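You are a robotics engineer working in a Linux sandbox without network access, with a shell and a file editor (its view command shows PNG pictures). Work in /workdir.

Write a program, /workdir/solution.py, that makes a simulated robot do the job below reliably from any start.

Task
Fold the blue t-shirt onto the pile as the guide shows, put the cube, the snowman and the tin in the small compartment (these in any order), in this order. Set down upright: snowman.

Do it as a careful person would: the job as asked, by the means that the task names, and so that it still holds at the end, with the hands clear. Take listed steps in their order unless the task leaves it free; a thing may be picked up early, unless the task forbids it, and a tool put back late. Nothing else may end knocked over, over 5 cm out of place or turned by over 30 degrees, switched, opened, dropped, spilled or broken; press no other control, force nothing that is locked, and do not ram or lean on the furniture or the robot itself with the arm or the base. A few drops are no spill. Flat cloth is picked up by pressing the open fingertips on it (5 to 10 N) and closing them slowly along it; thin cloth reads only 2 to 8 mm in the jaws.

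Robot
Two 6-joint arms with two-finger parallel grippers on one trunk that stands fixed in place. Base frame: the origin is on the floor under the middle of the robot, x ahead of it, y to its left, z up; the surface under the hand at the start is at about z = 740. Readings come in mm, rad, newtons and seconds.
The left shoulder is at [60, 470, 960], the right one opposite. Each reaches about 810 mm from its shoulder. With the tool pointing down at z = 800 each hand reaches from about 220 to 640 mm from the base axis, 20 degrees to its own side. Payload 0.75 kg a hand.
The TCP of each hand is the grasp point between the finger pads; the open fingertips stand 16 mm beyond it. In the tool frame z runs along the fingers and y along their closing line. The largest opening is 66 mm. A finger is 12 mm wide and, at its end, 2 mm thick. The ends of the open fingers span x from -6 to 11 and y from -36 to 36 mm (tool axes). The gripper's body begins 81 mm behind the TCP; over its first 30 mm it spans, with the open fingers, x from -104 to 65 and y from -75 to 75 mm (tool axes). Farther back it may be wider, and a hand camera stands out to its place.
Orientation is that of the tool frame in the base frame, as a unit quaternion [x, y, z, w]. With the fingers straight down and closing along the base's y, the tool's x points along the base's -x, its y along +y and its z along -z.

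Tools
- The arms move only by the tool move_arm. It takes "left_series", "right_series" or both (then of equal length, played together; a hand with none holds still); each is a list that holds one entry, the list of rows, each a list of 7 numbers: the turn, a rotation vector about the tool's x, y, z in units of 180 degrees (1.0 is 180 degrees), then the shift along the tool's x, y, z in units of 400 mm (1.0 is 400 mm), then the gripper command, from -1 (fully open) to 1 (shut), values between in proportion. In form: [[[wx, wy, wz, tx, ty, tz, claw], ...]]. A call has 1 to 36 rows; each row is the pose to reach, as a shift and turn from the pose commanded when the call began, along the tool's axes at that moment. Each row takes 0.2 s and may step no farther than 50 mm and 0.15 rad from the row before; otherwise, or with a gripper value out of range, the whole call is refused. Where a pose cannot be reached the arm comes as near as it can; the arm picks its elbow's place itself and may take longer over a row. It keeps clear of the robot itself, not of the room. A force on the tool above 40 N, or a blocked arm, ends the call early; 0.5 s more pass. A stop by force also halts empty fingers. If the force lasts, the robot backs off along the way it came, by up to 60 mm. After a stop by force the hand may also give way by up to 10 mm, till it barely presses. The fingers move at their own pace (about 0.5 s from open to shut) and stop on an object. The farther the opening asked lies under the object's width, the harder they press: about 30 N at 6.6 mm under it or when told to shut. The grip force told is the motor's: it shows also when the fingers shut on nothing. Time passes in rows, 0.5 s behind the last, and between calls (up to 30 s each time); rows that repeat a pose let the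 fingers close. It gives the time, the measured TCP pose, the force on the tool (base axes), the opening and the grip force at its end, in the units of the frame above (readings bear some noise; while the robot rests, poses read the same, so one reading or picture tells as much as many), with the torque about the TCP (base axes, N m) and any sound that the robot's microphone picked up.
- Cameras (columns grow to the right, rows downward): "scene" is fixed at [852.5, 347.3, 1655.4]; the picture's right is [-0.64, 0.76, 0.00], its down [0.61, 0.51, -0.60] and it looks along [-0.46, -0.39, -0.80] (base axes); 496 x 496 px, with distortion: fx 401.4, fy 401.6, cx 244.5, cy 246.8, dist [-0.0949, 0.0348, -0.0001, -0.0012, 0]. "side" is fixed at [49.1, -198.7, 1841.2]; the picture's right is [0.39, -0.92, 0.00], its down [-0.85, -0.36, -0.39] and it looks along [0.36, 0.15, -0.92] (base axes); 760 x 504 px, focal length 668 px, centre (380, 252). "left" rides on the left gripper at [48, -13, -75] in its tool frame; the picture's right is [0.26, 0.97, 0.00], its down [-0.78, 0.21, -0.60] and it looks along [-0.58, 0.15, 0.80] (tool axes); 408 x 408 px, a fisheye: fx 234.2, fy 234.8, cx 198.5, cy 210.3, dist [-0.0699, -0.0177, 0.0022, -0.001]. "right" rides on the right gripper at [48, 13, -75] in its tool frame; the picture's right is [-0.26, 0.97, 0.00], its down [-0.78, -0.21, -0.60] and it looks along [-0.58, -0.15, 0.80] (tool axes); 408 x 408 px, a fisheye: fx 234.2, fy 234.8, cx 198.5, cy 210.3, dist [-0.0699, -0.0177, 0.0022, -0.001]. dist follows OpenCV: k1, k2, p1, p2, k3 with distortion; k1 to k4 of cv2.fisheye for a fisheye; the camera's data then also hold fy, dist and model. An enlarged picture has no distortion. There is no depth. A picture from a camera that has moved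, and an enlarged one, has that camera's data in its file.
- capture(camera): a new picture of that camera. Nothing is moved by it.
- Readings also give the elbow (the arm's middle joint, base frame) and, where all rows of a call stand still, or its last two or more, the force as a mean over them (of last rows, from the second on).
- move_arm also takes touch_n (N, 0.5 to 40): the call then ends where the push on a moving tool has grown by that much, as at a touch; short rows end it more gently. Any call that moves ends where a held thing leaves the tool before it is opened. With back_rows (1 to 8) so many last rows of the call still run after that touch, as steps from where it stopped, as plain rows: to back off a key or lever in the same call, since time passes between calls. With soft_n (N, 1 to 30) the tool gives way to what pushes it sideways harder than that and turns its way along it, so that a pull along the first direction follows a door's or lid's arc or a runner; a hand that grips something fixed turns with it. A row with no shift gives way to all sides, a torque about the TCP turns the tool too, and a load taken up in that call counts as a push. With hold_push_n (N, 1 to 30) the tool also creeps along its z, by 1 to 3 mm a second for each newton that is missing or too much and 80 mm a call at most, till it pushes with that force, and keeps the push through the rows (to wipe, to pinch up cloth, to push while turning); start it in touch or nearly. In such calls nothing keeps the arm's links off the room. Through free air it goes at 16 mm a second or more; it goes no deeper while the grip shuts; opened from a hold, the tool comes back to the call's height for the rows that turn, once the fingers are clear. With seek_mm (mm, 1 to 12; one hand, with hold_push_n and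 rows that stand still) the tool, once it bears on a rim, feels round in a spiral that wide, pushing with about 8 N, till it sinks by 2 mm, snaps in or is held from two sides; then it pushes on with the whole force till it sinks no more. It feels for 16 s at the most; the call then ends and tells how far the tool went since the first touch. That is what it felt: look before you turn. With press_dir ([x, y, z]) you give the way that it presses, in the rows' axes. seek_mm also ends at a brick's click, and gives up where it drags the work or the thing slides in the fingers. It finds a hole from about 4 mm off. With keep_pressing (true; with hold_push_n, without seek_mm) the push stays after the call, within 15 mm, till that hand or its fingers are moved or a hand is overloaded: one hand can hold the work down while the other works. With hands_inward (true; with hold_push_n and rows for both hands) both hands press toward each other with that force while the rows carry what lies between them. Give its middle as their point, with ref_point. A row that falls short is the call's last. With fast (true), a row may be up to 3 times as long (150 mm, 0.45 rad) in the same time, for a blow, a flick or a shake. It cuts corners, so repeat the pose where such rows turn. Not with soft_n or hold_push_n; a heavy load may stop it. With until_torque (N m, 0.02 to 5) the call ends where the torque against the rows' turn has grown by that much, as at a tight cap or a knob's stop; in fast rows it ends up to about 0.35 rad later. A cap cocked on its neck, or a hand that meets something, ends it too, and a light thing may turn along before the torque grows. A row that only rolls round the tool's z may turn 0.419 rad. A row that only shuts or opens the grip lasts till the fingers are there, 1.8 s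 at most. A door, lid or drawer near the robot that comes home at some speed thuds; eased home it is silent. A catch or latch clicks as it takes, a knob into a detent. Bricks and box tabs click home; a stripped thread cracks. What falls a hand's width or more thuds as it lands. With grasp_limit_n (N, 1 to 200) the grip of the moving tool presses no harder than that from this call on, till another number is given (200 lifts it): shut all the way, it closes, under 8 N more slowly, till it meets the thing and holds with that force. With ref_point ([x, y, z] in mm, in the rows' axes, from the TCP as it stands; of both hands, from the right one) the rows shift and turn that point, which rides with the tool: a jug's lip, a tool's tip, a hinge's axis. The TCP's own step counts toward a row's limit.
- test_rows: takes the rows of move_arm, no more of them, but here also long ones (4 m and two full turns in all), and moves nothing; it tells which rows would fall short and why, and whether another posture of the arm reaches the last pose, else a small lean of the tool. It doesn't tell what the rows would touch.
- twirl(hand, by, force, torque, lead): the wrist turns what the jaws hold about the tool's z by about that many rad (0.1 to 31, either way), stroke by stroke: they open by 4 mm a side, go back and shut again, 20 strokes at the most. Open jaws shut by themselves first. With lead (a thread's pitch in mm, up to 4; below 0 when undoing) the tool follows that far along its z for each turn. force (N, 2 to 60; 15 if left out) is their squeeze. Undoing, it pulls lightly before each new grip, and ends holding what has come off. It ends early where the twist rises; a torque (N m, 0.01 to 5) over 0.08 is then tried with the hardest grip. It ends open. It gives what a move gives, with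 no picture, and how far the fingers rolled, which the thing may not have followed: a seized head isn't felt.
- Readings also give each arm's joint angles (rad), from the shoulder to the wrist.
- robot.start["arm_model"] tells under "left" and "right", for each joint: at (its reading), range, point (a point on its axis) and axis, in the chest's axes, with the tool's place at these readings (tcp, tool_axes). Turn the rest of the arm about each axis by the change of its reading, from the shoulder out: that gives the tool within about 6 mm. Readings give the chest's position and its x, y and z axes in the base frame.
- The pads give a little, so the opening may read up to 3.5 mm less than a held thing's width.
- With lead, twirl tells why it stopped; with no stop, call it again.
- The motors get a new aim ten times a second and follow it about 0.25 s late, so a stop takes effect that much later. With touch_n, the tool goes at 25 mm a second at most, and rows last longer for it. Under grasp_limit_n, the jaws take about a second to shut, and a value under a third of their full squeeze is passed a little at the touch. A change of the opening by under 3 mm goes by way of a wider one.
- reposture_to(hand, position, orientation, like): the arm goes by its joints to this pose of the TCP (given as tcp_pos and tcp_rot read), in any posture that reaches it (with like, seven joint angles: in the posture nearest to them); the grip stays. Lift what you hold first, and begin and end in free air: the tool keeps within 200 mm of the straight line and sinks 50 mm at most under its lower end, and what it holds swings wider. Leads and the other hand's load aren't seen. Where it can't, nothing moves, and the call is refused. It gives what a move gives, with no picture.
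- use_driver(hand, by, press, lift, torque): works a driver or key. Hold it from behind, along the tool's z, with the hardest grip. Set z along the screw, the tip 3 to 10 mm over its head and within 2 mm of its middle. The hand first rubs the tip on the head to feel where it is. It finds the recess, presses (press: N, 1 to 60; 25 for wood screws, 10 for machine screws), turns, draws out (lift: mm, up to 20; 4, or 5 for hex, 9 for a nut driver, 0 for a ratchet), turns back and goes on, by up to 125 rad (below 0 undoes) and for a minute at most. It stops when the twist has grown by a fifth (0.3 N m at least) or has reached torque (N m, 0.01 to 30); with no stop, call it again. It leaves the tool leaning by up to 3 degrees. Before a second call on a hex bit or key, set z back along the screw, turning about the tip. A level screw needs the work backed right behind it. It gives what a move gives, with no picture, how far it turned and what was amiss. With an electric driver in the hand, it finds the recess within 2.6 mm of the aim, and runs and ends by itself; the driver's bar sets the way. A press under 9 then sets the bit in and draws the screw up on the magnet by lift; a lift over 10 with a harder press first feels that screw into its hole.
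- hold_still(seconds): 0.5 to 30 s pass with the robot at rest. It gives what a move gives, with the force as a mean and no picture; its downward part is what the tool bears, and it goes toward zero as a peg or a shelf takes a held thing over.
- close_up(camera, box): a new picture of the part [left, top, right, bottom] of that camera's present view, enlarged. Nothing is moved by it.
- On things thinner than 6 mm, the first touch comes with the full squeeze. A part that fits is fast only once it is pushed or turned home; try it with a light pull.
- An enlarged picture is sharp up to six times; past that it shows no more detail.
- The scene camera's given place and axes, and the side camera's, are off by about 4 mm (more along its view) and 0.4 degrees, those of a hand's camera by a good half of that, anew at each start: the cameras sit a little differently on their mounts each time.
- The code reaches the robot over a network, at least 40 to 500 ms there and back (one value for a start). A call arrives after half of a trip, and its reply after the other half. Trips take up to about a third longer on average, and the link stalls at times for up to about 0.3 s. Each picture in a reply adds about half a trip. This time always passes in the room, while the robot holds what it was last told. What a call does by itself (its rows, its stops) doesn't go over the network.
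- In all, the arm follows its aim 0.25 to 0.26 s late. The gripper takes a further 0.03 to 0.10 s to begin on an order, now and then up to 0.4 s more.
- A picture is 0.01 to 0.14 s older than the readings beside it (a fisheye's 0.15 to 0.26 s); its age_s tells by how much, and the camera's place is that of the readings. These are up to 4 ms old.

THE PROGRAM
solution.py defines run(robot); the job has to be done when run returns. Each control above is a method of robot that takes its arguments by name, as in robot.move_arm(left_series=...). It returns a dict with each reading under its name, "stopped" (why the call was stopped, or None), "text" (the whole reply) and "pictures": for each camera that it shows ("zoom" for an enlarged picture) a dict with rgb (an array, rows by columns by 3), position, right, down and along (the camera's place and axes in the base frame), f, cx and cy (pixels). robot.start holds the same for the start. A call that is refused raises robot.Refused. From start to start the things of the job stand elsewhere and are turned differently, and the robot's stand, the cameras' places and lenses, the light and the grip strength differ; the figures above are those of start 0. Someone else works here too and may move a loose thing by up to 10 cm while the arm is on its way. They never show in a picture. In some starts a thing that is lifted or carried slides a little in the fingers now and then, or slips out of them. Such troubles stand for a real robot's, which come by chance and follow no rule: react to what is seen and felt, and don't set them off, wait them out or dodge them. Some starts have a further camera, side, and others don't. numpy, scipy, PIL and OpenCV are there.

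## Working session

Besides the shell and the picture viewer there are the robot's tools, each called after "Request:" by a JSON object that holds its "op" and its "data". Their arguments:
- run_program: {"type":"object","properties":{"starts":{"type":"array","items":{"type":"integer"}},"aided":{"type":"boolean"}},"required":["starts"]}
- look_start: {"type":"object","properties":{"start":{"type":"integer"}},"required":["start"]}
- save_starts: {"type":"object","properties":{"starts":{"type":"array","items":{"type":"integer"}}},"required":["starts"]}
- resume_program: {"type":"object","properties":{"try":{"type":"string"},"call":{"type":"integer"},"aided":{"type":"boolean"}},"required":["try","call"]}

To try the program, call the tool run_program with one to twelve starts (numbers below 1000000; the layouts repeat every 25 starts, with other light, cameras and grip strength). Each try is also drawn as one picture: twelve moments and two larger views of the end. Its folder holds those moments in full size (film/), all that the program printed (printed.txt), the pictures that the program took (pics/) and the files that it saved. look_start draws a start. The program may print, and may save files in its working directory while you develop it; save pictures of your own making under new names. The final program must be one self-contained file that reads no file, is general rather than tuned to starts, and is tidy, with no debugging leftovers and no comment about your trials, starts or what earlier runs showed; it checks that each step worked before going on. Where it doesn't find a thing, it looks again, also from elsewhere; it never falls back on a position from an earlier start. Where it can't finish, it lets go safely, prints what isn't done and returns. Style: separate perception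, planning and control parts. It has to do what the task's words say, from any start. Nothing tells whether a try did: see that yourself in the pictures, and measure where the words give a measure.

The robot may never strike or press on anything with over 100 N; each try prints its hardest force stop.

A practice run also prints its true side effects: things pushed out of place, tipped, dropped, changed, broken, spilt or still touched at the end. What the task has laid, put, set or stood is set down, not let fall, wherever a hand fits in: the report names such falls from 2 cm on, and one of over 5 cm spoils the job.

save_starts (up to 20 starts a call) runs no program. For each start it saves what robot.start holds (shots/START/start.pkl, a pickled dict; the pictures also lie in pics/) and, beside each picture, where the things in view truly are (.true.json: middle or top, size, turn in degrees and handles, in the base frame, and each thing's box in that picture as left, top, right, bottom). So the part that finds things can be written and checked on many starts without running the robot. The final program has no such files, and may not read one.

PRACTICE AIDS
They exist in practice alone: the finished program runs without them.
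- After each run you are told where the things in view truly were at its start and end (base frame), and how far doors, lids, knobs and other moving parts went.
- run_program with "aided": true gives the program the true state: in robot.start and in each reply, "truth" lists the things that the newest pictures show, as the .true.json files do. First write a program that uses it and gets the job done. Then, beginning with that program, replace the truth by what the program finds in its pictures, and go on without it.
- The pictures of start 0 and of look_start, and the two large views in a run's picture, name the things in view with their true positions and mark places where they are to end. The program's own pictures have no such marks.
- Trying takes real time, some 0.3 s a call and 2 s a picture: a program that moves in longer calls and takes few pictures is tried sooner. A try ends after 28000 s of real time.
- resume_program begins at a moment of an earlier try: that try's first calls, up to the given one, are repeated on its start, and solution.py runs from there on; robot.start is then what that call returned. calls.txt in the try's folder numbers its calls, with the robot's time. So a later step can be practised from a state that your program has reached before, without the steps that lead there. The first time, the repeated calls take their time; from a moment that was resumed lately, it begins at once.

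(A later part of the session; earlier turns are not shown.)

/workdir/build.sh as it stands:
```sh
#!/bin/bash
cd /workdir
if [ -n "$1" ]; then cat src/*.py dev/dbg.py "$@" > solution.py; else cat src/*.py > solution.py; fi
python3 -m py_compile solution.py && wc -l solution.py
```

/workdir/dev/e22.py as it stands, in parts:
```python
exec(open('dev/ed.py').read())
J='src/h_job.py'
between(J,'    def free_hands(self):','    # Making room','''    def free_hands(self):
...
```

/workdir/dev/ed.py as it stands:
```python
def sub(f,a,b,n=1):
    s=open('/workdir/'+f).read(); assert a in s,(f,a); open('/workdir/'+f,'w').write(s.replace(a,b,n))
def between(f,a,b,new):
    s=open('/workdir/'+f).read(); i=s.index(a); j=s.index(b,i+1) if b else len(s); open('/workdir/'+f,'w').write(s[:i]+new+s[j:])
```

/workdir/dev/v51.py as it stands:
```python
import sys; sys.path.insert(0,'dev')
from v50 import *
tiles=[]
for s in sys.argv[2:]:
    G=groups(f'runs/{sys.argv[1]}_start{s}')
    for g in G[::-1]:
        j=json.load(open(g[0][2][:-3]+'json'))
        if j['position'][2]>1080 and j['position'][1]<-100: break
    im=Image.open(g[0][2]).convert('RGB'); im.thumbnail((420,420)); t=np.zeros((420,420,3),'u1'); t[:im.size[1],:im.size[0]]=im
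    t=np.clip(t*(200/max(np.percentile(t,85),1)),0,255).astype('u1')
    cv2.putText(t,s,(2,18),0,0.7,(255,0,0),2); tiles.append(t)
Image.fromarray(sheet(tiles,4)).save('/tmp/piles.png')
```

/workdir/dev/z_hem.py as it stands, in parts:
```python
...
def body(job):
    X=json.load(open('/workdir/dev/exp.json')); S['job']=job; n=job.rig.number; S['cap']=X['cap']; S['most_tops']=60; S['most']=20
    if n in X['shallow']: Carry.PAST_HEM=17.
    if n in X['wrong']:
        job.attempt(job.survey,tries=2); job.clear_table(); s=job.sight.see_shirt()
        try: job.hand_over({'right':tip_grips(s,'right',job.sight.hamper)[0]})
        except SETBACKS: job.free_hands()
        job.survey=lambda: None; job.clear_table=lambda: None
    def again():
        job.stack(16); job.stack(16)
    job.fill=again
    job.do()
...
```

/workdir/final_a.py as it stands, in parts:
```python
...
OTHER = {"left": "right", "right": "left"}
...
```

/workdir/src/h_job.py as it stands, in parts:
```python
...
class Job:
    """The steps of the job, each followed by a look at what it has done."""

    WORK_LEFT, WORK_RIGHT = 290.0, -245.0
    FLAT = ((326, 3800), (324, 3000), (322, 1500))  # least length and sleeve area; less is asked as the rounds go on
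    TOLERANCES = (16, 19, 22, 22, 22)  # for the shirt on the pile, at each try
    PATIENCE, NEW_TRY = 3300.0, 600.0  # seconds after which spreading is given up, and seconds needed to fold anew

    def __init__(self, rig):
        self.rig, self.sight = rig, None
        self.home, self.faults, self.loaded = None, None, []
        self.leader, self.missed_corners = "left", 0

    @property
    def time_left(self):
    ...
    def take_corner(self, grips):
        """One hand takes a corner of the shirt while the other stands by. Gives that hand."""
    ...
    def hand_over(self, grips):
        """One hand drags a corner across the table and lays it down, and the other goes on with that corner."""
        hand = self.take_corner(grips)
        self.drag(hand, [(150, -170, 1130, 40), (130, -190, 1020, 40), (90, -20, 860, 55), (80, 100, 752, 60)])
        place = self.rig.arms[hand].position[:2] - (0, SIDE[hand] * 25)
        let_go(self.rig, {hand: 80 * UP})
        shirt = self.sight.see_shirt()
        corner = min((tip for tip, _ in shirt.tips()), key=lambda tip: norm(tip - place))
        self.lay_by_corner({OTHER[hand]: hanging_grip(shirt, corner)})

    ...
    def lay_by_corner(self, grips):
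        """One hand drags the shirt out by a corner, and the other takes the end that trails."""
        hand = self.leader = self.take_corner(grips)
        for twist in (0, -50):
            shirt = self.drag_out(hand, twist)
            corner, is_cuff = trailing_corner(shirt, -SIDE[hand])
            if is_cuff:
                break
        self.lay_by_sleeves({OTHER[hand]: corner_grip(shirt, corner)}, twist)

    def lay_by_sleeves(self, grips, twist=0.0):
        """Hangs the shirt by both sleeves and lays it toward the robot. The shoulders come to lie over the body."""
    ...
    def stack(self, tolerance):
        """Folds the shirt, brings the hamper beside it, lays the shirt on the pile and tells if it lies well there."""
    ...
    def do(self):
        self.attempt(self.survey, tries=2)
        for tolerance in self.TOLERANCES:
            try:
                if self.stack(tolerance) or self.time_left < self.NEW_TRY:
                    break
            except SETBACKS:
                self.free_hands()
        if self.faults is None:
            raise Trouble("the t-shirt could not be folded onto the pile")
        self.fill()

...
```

View /tmp/seqs.png

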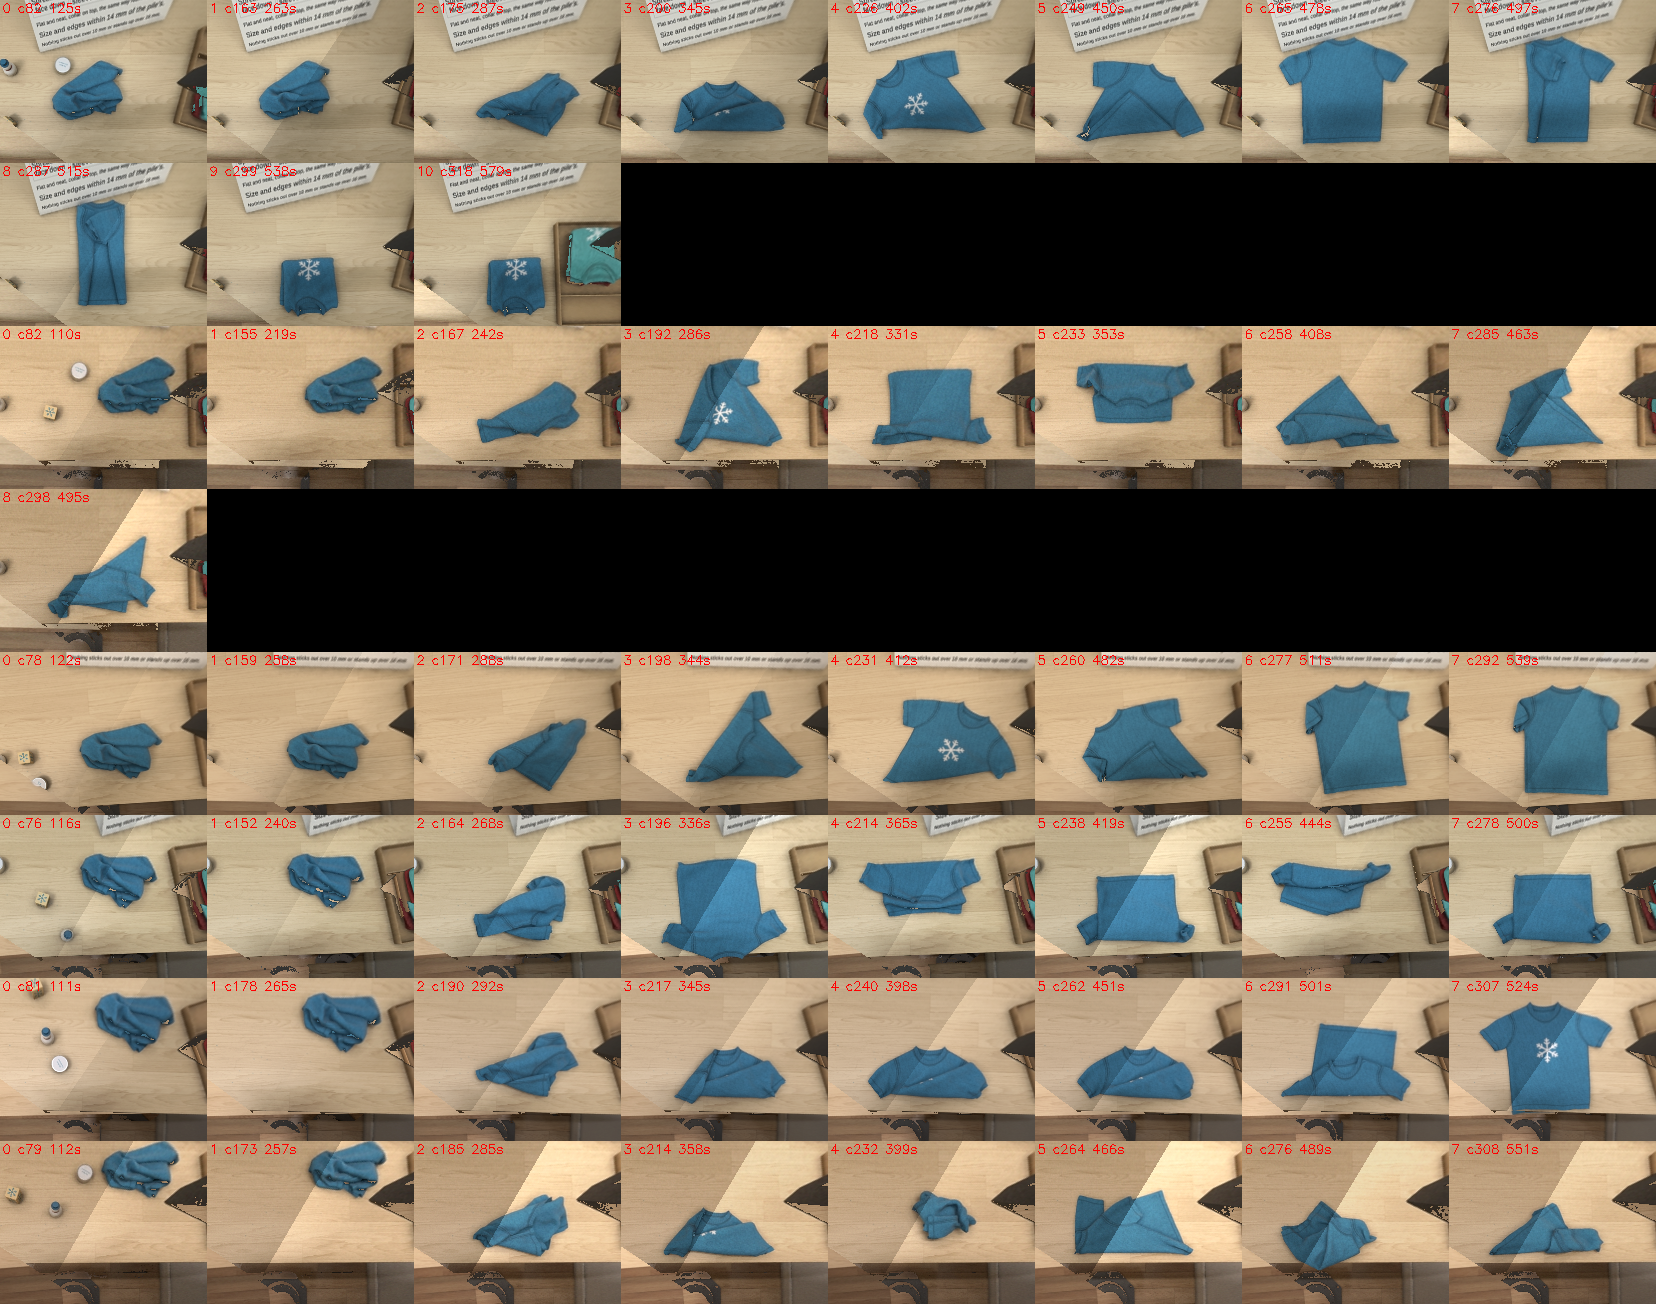

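View /tmp/piles.png

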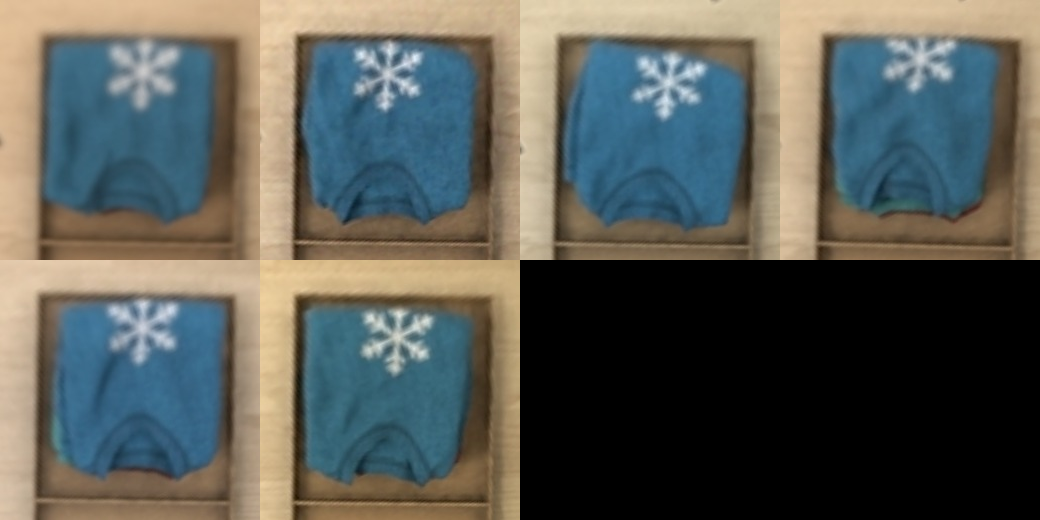

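```bash
cd /workdir && cat > /tmp/e4.py <<'E'
import sys; sys.path.insert(0,'/workdir/dev')
from ed import *
sub('src/h_job.py','        hand = self.leader = self.take_corner(grips)\n','        hand = self.take_corner(grips)\n')
sub('src/h_job.py','''                break
        self.lay_by_sleeves({OTHER''','''                break
        self.leader = hand
        self.lay_by_sleeves({OTHER''')
sub('src/h_job.py','PATIENCE, NEW_TRY = 3300.0, 600.0  # seconds after which spreading is given up, and seconds needed to fold anew','''PATIENCE = 1200.0  # seconds after which spreading the shirt is given up
    TIME_TO_MEND, TIME_TO_BETTER = 400.0, 1800.0  # seconds that must be left to refold a faulty shirt, or a passable one''')
sub('src/h_job.py','''                if self.stack(tolerance) or self.time_left < self.NEW_TRY:
                    break
''','''                neat = self.stack(tolerance)
                if neat or self.time_left < (self.TIME_TO_MEND if self.faults else self.TIME_TO_BETTER):
                    break
''')
sub('src/h_job.py','  # seconds that must be left to refold a faulty shirt, or a passable one','  # seconds that must be left to refold a faulty or passable shirt')
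E
python /tmp/e4.py && ./build.sh && python -c "import solution" && awk 'length>120{print FILENAME": "FNR}' solution.py; python -m pyflakes solution.py 2>&1 | head; grep -n "open(\|truth\|pickle\|cuff_grips\|NEW_TRY" solution.py; diff final_a.py solution.py | grep '^[<>]' | wc -l; cp solution.py final_b.py; sed -n '/def do(self)/,/self.fill()/p' solution.py
```

```text
2595 solution.py
python3.13: No module named pyflakes
138
    def do(self):
        self.attempt(self.survey, tries=2)
        for tolerance in self.TOLERANCES:
            try:
                neat = self.stack(tolerance)
                if neat or self.time_left < (self.TIME_TO_MEND if self.faults else self.TIME_TO_BETTER):
                    break
            except SETBACKS:
                self.free_hands()
        if self.faults is None:
            raise Trouble("the t-shirt could not be folded onto the pile")
        self.fill()
```

```bash
cd /workdir && cmp solution.py final_b.py && grep -n "PATIENCE" solution.py && python -c "import solution"
```

```text
2157:    PATIENCE = 1200.0  # seconds after which spreading the shirt is given up
2167:        return self.PATIENCE - self.rig.clock
```

Request:
{"op": "run_program", "data": {"starts": [162,163,164,165,166,167,168,169,170,171,172,173], "aided": false}}

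```text
start 162: the program ran to its end; ended at 1310 s after 763 calls; force stops 0; side effects: none; picture: runs/032_start162/film.png
truly, at the start (base frame, mm): blue baby t-shirt middle [576.0, -44.0, 760.0], its own corners (two of the hem, then the upper outer ends) [[536.0, -14.0, 741.0], [567.0, -24.0, 742.0], [520.0, -2.0, 743.0], [595.0, -103.0, 741.0]], the middle of its top edge [596.0, 23.0, 742.0], 28% lying open; cube middle [621.0, 335.0, 758.0], turned -12.0 degrees; small compartment top [659.0, -415.0, 744.0], turned -102.0 degrees; snowman middle [479.0, 160.0, 771.0], turned -13.0 degrees; tin middle [457.0, 302.0, 752.0], turned -6.0 degrees
truly, at the end (base frame, mm): blue baby t-shirt middle [422.0, -5.0, 749.0], its own corners (two of the hem, then the upper outer ends) [[400.0, -173.0, 745.0], [516.0, -4.0, 763.0], [401.0, 147.0, 766.0], [525.0, -144.0, 746.0]], the middle of its top edge [507.0, 62.0, 744.0], 54% lying open; cube middle [621.0, 335.0, 758.0], turned -12.0 degrees; small compartment top [659.0, -409.0, 744.0], turned -102.0 degrees; snowman middle [515.0, 394.0, 771.0], turned 7.0 degrees; tin middle [457.0, 302.0, 752.0], turned -6.0 degrees; folded teal baby t-shirt middle [489.0, -374.0, 774.0], turned -102.0 degrees; folded red baby t-shirt middle [503.0, -384.0, 754.0], turned -104.0 degrees; brown gift hamper middle [547.0, -385.0, 752.0], turned -102.0 degrees
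Stopped: the t-shirt could not be folded onto the pile
Not done: the t-shirt: it is not on the pile
Not done: the tin is not seen in the small compartment
Not done: the cube is not seen in the small compartment
Not done: the snowman is not seen in the small compartment

start 163: the program ran to its end; ended at 1282 s after 720 calls; force stops 0; side effects: none; picture: runs/032_start163/film.png
truly, at the start (base frame, mm): blue baby t-shirt middle [391.0, -77.0, 760.0], its own corners (two of the hem, then the upper outer ends) [[345.0, -58.0, 741.0], [377.0, -60.0, 742.0], [327.0, -50.0, 743.0], [425.0, -129.0, 741.0]], the middle of its top edge [394.0, -7.0, 742.0], 28% lying open; cube middle [518.0, 152.0, 758.0], turned 46.0 degrees; small compartment top [570.0, -380.0, 744.0], turned -77.0 degrees; snowman middle [620.0, 350.0, 771.0], turned -109.0 degrees; tin middle [419.0, 248.0, 752.0], turned 137.0 degrees; folded teal baby t-shirt middle [413.0, -421.0, 774.0], turned -76.0 degrees; folded red baby t-shirt middle [421.0, -409.0, 754.0], turned -79.0 degrees; brown gift hamper middle [459.0, -405.0, 752.0], turned -77.0 degrees
truly, at the end (base frame, mm): blue baby t-shirt middle [407.0, -429.0, 796.0], its own corners (two of the hem, then the upper outer ends) [[462.0, -383.0, 795.0], [470.0, -469.0, 791.0], [410.0, -404.0, 795.0], [419.0, -436.0, 789.0]], the middle of its top edge [498.0, -418.0, 785.0], 29% lying open; cube middle [575.0, -381.0, 762.0], turned -77.0 degrees; small compartment top [567.0, -377.0, 744.0], turned -77.0 degrees; snowman middle [587.0, -439.0, 775.0], turned 99.0 degrees; tin middle [554.0, -315.0, 756.0], turned 4.0 degrees; folded teal baby t-shirt middle [410.0, -424.0, 774.0], turned -78.0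 degrees; folded red baby t-shirt middle [417.0, -410.0, 754.0], turned -79.0 degrees; brown gift hamper middle [456.0, -403.0, 752.0], turned -77.0 degrees
Done.

start 164: the program ran to its end; ended at 670 s after 391 calls; force stops 0; side effects: none; picture: runs/032_start164/film.png
truly, at the start (base frame, mm): blue baby t-shirt middle [437.0, -101.0, 760.0], its own corners (two of the hem, then the upper outer ends) [[394.0, -77.0, 741.0], [425.0, -83.0, 742.0], [377.0, -67.0, 743.0], [464.0, -157.0, 741.0]], the middle of its top edge [448.0, -32.0, 742.0], 28% lying open; cube middle [354.0, 255.0, 758.0], turned -95.0 degrees; small compartment top [663.0, -466.0, 744.0], turned -80.0 degrees; snowman middle [292.0, 80.0, 771.0], turned -59.0 degrees; tin middle [566.0, 188.0, 752.0], turned -115.0 degrees
truly, at the end (base frame, mm): blue baby t-shirt middle [496.0, -504.0, 796.0], its own corners (two of the hem, then the upper outer ends) [[559.0, -452.0, 799.0], [554.0, -552.0, 790.0], [498.0, -481.0, 795.0], [502.0, -500.0, 789.0]], the middle of its top edge [587.0, -497.0, 786.0], 29% lying open; cube middle [668.0, -472.0, 762.0], turned 100.0 degrees; small compartment top [662.0, -467.0, 744.0], turned -80.0 degrees; snowman middle [674.0, -530.0, 775.0], turned -164.0 degrees; tin middle [656.0, -409.0, 756.0], turned 106.0 degrees; folded teal baby t-shirt middle [503.0, -501.0, 774.0], turned -79.0 degrees; folded red baby t-shirt middle [512.0, -490.0, 754.0], turned -82.0 degrees; brown gift hamper middle [549.0, -487.0, 752.0], turned -80.0 degrees
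Done.

start 165: the program ran to its end; ended at 636 s after 393 calls; force stops 0; side effects: none; picture: runs/032_start165/film.png
truly, at the start (base frame, mm): blue baby t-shirt middle [476.0, -65.0, 760.0], its own corners (two of the hem, then the upper outer ends) [[430.0, -47.0, 741.0], [462.0, -48.0, 742.0], [411.0, -40.0, 743.0], [511.0, -116.0, 741.0]], the middle of its top edge [477.0, 5.0, 742.0], 28% lying open; cube middle [486.0, 120.0, 758.0], turned -27.0 degrees; small compartment top [580.0, -395.0, 744.0], turned -98.0 degrees; snowman middle [576.0, 121.0, 771.0], turned -39.0 degrees; tin middle [356.0, 293.0, 752.0], turned 89.0 degrees; folded teal baby t-shirt middle [419.0, -377.0, 774.0], turned -97.0 degrees; folded red baby t-shirt middle [427.0, -380.0, 754.0], turned -100.0 degrees; brown gift hamper middle [468.0, -379.0, 752.0], turned -98.0 degrees
truly, at the end (base frame, mm): blue baby t-shirt middle [409.0, -383.0, 796.0], its own corners (two of the hem, then the upper outer ends) [[486.0, -347.0, 794.0], [438.0, -440.0, 790.0], [436.0, -359.0, 799.0], [430.0, -365.0, 789.0]], the middle of its top edge [497.0, -399.0, 785.0], 30% lying open; cube middle [582.0, -401.0, 762.0], turned 173.0 degrees; small compartment top [575.0, -397.0, 744.0], turned -98.0 degrees; snowman middle [569.0, -465.0, 775.0], turned 166.0 degrees; tin middle [583.0, -333.0, 756.0], turned -68.0 degrees; folded teal baby t-shirt middle [412.0, -381.0, 774.0], turned -96.0 degrees; folded red baby t-shirt middle [421.0, -384.0, 754.0], turned -99.0 degrees; brown gift hamper middle [462.0, -382.0, 752.0], turned -98.0 degrees
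Done.

start 166: the program ran to its end; ended at 722 s after 425 calls; force stops 1, the hardest at 42 N; side effects: none; picture: runs/032_start166/film.png
truly, at the start (base frame, mm): blue baby t-shirt middle [493.0, -101.0, 760.0], its own corners (two of the hem, then the upper outer ends) [[447.0, -83.0, 741.0], [479.0, -84.0, 742.0], [429.0, -75.0, 743.0], [527.0, -152.0, 741.0]], the middle of its top edge [495.0, -31.0, 742.0], 28% lying open; cube middle [282.0, 168.0, 758.0], turned -54.0 degrees; small compartment top [583.0, -357.0, 744.0], turned -80.0 degrees; snowman middle [314.0, 95.0, 771.0], turned 157.0 degrees; tin middle [318.0, -21.0, 752.0], turned 170.0 degrees; folded teal baby t-shirt middle [424.0, -391.0, 774.0], turned -79.0 degrees; folded red baby t-shirt middle [433.0, -379.0, 754.0], turned -81.0 degrees; brown gift hamper middle [471.0, -377.0, 752.0], turned -80.0 degrees
truly, at the end (base frame, mm): blue baby t-shirt middle [422.0, -413.0, 797.0], its own corners (two of the hem, then the upper outer ends) [[481.0, -373.0, 795.0], [483.0, -444.0, 795.0], [419.0, -403.0, 793.0], [441.0, -425.0, 789.0]], the middle of its top edge [506.0, -412.0, 791.0], 29% lying open; cube middle [593.0, -377.0, 762.0], turned -170.0 degrees; small compartment top [585.0, -373.0, 744.0], turned -79.0 degrees; snowman middle [601.0, -436.0, 775.0], turned 51.0 degrees; tin middle [577.0, -313.0, 756.0], turned 62.0 degrees; folded teal baby t-shirt middle [426.0, -409.0, 774.0], turned -78.0 degrees; folded red baby t-shirt middle [434.0, -397.0, 754.0], turned -81.0 degrees; brown gift hamper middle [473.0, -394.0, 752.0], turned -79.0 degrees
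Done.

start 167: the program ran to its end; ended at 1231 s after 581 calls; force stops 0; side effects: none; picture: runs/032_start167/film.png
truly, at the start (base frame, mm): blue baby t-shirt middle [454.0, -123.0, 760.0], its own corners (two of the hem, then the upper outer ends) [[411.0, -100.0, 741.0], [442.0, -105.0, 742.0], [393.0, -90.0, 743.0], [483.0, -178.0, 741.0]], the middle of its top edge [464.0, -54.0, 742.0], 28% lying open; cube middle [345.0, 152.0, 758.0], turned 119.0 degrees; small compartment top [569.0, -382.0, 744.0], turned -82.0 degrees; snowman middle [279.0, 281.0, 771.0], turned -122.0 degrees; tin middle [461.0, 188.0, 752.0], turned -59.0 degrees; folded teal baby t-shirt middle [409.0, -409.0, 774.0], turned -81.0 degrees
truly, at the end (base frame, mm): blue baby t-shirt middle [401.0, -410.0, 796.0], its own corners (two of the hem, then the upper outer ends) [[466.0, -361.0, 791.0], [464.0, -461.0, 795.0], [416.0, -390.0, 800.0], [387.0, -396.0, 789.0]], the middle of its top edge [489.0, -408.0, 786.0], 30% lying open; cube middle [576.0, -389.0, 762.0], turned 8.0 degrees; small compartment top [569.0, -383.0, 744.0], turned -82.0 degrees; snowman middle [581.0, -450.0, 775.0], turned 110.0 degrees; tin middle [561.0, -322.0, 756.0], turned 166.0 degrees; folded teal baby t-shirt middle [410.0, -414.0, 774.0], turned -82.0 degrees; folded red baby t-shirt middle [419.0, -405.0, 754.0], turned -84.0 degrees; brown gift hamper middle [456.0, -399.0, 752.0], turned -82.0 degrees
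Done.

start 168: the program ran to its end; ended at 761 s after 389 calls; force stops 0; side effects: none; picture: runs/032_start168/film.png
truly, at the start (base frame, mm): blue baby t-shirt middle [415.0, -122.0, 760.0], its own corners (two of the hem, then the upper outer ends) [[369.0, -104.0, 741.0], [401.0, -105.0, 742.0], [351.0, -96.0, 743.0], [450.0, -173.0, 741.0]], the middle of its top edge [417.0, -52.0, 742.0], 28% lying open; cube middle [301.0, -15.0, 758.0], turned -137.0 degrees; small compartment top [552.0, -501.0, 744.0], turned -112.0 degrees; snowman middle [425.0, 163.0, 771.0], turned -175.0 degrees; tin middle [493.0, 85.0, 752.0], turned -63.0 degrees; folded teal baby t-shirt middle [400.0, -446.0, 774.0], turned -110.0 degrees; folded red baby t-shirt middle [408.0, -451.0, 754.0], turned -113.0 degrees; brown gift hamper middle [447.0, -459.0, 752.0], turned -112.0 degrees
truly, at the end (base frame, mm): blue baby t-shirt middle [384.0, -456.0, 795.0], its own corners (two of the hem, then the upper outer ends) [[475.0, -432.0, 797.0], [416.0, -530.0, 789.0], [415.0, -427.0, 796.0], [395.0, -477.0, 791.0]], the middle of its top edge [462.0, -493.0, 787.0], 29% lying open; cube middle [548.0, -515.0, 762.0], turned 67.0 degrees; small compartment top [544.0, -506.0, 744.0], turned -113.0 degrees; snowman middle [521.0, -569.0, 775.0], turned 29.0 degrees; tin middle [567.0, -450.0, 756.0], turned 145.0 degrees; folded teal baby t-shirt middle [391.0, -452.0, 774.0], turned -111.0 degrees; folded red baby t-shirt middle [400.0, -456.0, 754.0], turned -114.0 degrees; brown gift hamper middle [438.0, -463.0, 752.0], turned -113.0 degrees
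Done.

start 169: the program ran to its end; ended at 624 s after 380 calls; force stops 0; side effects: none; picture: runs/032_start169/film.png
truly, at the start (base frame, mm): blue baby t-shirt middle [360.0, 12.0, 760.0], its own corners (two of the hem, then the upper outer ends) [[329.0, 50.0, 741.0], [356.0, 33.0, 742.0], [316.0, 66.0, 743.0], [366.0, -50.0, 741.0]], the middle of its top edge [395.0, 72.0, 742.0], 28% lying open; cube middle [404.0, 313.0, 758.0], turned 111.0 degrees; small compartment top [541.0, -352.0, 744.0], turned -97.0 degrees; snowman middle [572.0, 273.0, 771.0], turned -85.0 degrees; tin middle [317.0, 142.0, 752.0], turned 122.0 degrees; folded teal baby t-shirt middle [379.0, -337.0, 774.0], turned -96.0 degrees; folded red baby t-shirt middle [388.0, -340.0, 754.0], turned -98.0 degrees; brown gift hamper middle [428.0, -338.0, 752.0], turned -97.0 degrees
truly, at the end (base frame, mm): blue baby t-shirt middle [369.0, -340.0, 795.0], its own corners (two of the hem, then the upper outer ends) [[447.0, -305.0, 795.0], [433.0, -404.0, 790.0], [373.0, -300.0, 794.0], [377.0, -343.0, 789.0]], the middle of its top edge [453.0, -359.0, 793.0], 29% lying open; cube middle [541.0, -361.0, 762.0], turned -6.0 degrees; small compartment top [537.0, -356.0, 744.0], turned -97.0 degrees; snowman middle [528.0, -425.0, 775.0], turned 110.0 degrees; tin middle [548.0, -294.0, 756.0], turned -34.0 degrees; folded teal baby t-shirt middle [375.0, -343.0, 774.0], turned -96.0 degrees; folded red baby t-shirt middle [384.0, -345.0, 754.0], turned -99.0 degrees; brown gift hamper middle [424.0, -342.0, 752.0], turned -97.0 degrees
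Done.

start 170: the program ran to its end; ended at 585 s after 359 calls; force stops 0; side effects: none; picture: runs/032_start170/film.png
truly, at the start (base frame, mm): blue baby t-shirt middle [393.0, -76.0, 760.0], its own corners (two of the hem, then the upper outer ends) [[347.0, -58.0, 741.0], [379.0, -59.0, 742.0], [329.0, -50.0, 743.0], [428.0, -127.0, 741.0]], the middle of its top edge [395.0, -6.0, 742.0], 28% lying open; cube middle [380.0, 339.0, 758.0], turned -122.0 degrees; small compartment top [647.0, -418.0, 744.0], turned -94.0 degrees; snowman middle [547.0, 331.0, 771.0], turned 51.0 degrees; tin middle [518.0, 245.0, 752.0], turned -132.0 degrees; folded teal baby t-shirt middle [484.0, -412.0, 774.0], turned -93.0 degrees; folded red baby t-shirt middle [493.0, -412.0, 754.0], turned -96.0 degrees
truly, at the end (base frame, mm): blue baby t-shirt middle [479.0, -411.0, 795.0], its own corners (two of the hem, then the upper outer ends) [[554.0, -365.0, 792.0], [516.0, -473.0, 789.0], [504.0, -376.0, 799.0], [509.0, -424.0, 789.0]], the middle of its top edge [569.0, -425.0, 785.0], 31% lying open; cube middle [656.0, -420.0, 762.0], turned 86.0 degrees; small compartment top [645.0, -413.0, 744.0], turned -94.0 degrees; snowman middle [645.0, -481.0, 775.0], turned -118.0 degrees; tin middle [652.0, -355.0, 756.0], turned 67.0 degrees; folded teal baby t-shirt middle [482.0, -404.0, 774.0], turned -92.0 degrees; folded red baby t-shirt middle [490.0, -404.0, 754.0], turned -95.0 degrees; brown gift hamper middle [531.0, -405.0, 752.0], turned -94.0 degrees
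Done.

start 171: the program ran to its end; ended at 893 s after 480 calls; force stops 0; side effects: none; picture: runs/032_start171/film.png
truly, at the start (base frame, mm): blue baby t-shirt middle [389.0, -43.0, 760.0], its own corners (two of the hem, then the upper outer ends) [[340.0, -39.0, 741.0], [371.0, -31.0, 742.0], [320.0, -37.0, 743.0], [437.0, -82.0, 741.0]], the middle of its top edge [371.0, 24.0, 742.0], 28% lying open; cube middle [561.0, 304.0, 758.0], turned -175.0 degrees; small compartment top [620.0, -287.0, 744.0], turned -69.0 degrees; snowman middle [325.0, 228.0, 771.0], turned 10.0 degrees; tin middle [344.0, 148.0, 752.0], turned 173.0 degrees; folded teal baby t-shirt middle [471.0, -350.0, 774.0], turned -68.0 degrees; folded red baby t-shirt middle [477.0, -338.0, 754.0], turned -70.0 degrees
truly, at the end (base frame, mm): blue baby t-shirt middle [465.0, -352.0, 796.0], its own corners (two of the hem, then the upper outer ends) [[499.0, -290.0, 790.0], [554.0, -373.0, 790.0], [462.0, -311.0, 806.0], [480.0, -369.0, 793.0]], the middle of its top edge [539.0, -310.0, 786.0], 27% lying open; cube middle [628.0, -287.0, 762.0], turned 21.0 degrees; small compartment top [619.0, -282.0, 744.0], turned -69.0 degrees; snowman middle [644.0, -345.0, 775.0], turned -123.0 degrees; tin middle [595.0, -220.0, 756.0], turned 104.0 degrees; folded teal baby t-shirt middle [472.0, -348.0, 774.0], turned -69.0 degrees; folded red baby t-shirt middle [477.0, -334.0, 754.0], turned -71.0 degrees; brown gift hamper middle [512.0, -323.0, 752.0], turned -69.0 degrees
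Done.

start 172: the program ran to its end; ended at 973 s after 524 calls; force stops 0; side effects: none; picture: runs/032_start172/film.png
truly, at the start (base frame, mm): blue baby t-shirt middle [345.0, -30.0, 760.0], its own corners (two of the hem, then the upper outer ends) [[296.0, -26.0, 741.0], [327.0, -18.0, 742.0], [276.0, -24.0, 743.0], [393.0, -69.0, 741.0]], the middle of its top edge [326.0, 37.0, 742.0], 28% lying open; cube middle [456.0, 418.0, 758.0], turned -3.0 degrees; small compartment top [563.0, -358.0, 744.0], turned -75.0 degrees; snowman middle [324.0, 251.0, 771.0], turned 14.0 degrees; tin middle [450.0, 270.0, 752.0], turned 132.0 degrees
truly, at the end (base frame, mm): blue baby t-shirt middle [414.0, -426.0, 796.0], its own corners (two of the hem, then the upper outer ends) [[469.0, -363.0, 797.0], [465.0, -451.0, 790.0], [424.0, -387.0, 800.0], [408.0, -409.0, 789.0]], the middle of its top edge [497.0, -412.0, 786.0], 29% lying open; cube middle [573.0, -372.0, 762.0], turned -164.0 degrees; small compartment top [565.0, -369.0, 744.0], turned -74.0 degrees; snowman middle [588.0, -432.0, 775.0], turned -104.0 degrees; tin middle [551.0, -313.0, 756.0], turned 7.0 degrees; folded teal baby t-shirt middle [414.0, -425.0, 774.0], turned -74.0 degrees; folded red baby t-shirt middle [421.0, -413.0, 754.0], turned -77.0 degrees; brown gift hamper middle [455.0, -401.0, 752.0], turned -74.0 degrees
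Done.

start 173: the program ran to its end; ended at 623 s after 492 calls; force stops 0; side effects: none; picture: runs/032_start173/film.png
truly, at the start (base frame, mm): blue baby t-shirt middle [462.0, -92.0, 760.0], its own corners (two of the hem, then the upper outer ends) [[414.0, -82.0, 741.0], [446.0, -78.0, 742.0], [394.0, -78.0, 743.0], [505.0, -137.0, 741.0]], the middle of its top edge [452.0, -23.0, 742.0], 28% lying open; cube middle [621.0, 65.0, 758.0], turned 58.0 degrees; small compartment top [619.0, -377.0, 744.0], turned -87.0 degrees; snowman middle [470.0, 228.0, 771.0], turned -61.0 degrees; tin middle [542.0, 105.0, 752.0], turned 13.0 degrees; folded teal baby t-shirt middle [458.0, -391.0, 774.0], turned -85.0 degrees; folded red baby t-shirt middle [467.0, -385.0, 754.0], turned -88.0 degrees; brown gift hamper middle [505.0, -383.0, 752.0], turned -87.0 degrees
truly, at the end (base frame, mm): blue baby t-shirt middle [462.0, -92.0, 760.0], its own corners (two of the hem, then the upper outer ends) [[414.0, -82.0, 741.0], [446.0, -78.0, 742.0], [394.0, -78.0, 743.0], [505.0, -137.0, 741.0]], the middle of its top edge [452.0, -23.0, 742.0], 28% lying open; cube middle [715.0, 88.0, 758.0], turned 55.0 degrees; small compartment top [619.0, -377.0, 744.0], turned -87.0 degrees; snowman middle [478.0, 391.0, 771.0], turned -41.0 degrees; tin middle [597.0, 389.0, 752.0], turned 34.0 degrees; folded teal baby t-shirt middle [458.0, -391.0, 774.0], turned -85.0 degrees; folded red baby t-shirt middle [467.0, -385.0, 754.0], turned -88.0 degrees; brown gift hamper middle [505.0, -383.0, 752.0], turned -87.0 degrees
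Stopped: the t-shirt could not be folded onto the pile
Not done: the t-shirt: it is not on the pile
Not done: the tin is not seen in the small compartment
Not done: the cube is not seen in the small compartment
Not done: the snowman is not seen in the small compartment
```

```bash
cd /workdir && echo ---173 && cat runs/032_start173/printed.txt && echo ---162 && cat runs/032_start162/printed.txt; python dev/v51.py 032 163 164 165 166 167 168 169 170 171 172
```

```text
---173
Stopped: the t-shirt could not be folded onto the pile
Not done: the t-shirt: it is not on the pile
Not done: the tin is not seen in the small compartment
Not done: the cube is not seen in the small compartment
Not done: the snowman is not seen in the small compartment
---162
Stopped: the t-shirt could not be folded onto the pile
Not done: the t-shirt: it is not on the pile
Not done: the tin is not seen in the small compartment
Not done: the cube is not seen in the small compartment
Not done: the snowman is not seen in the small compartment
```

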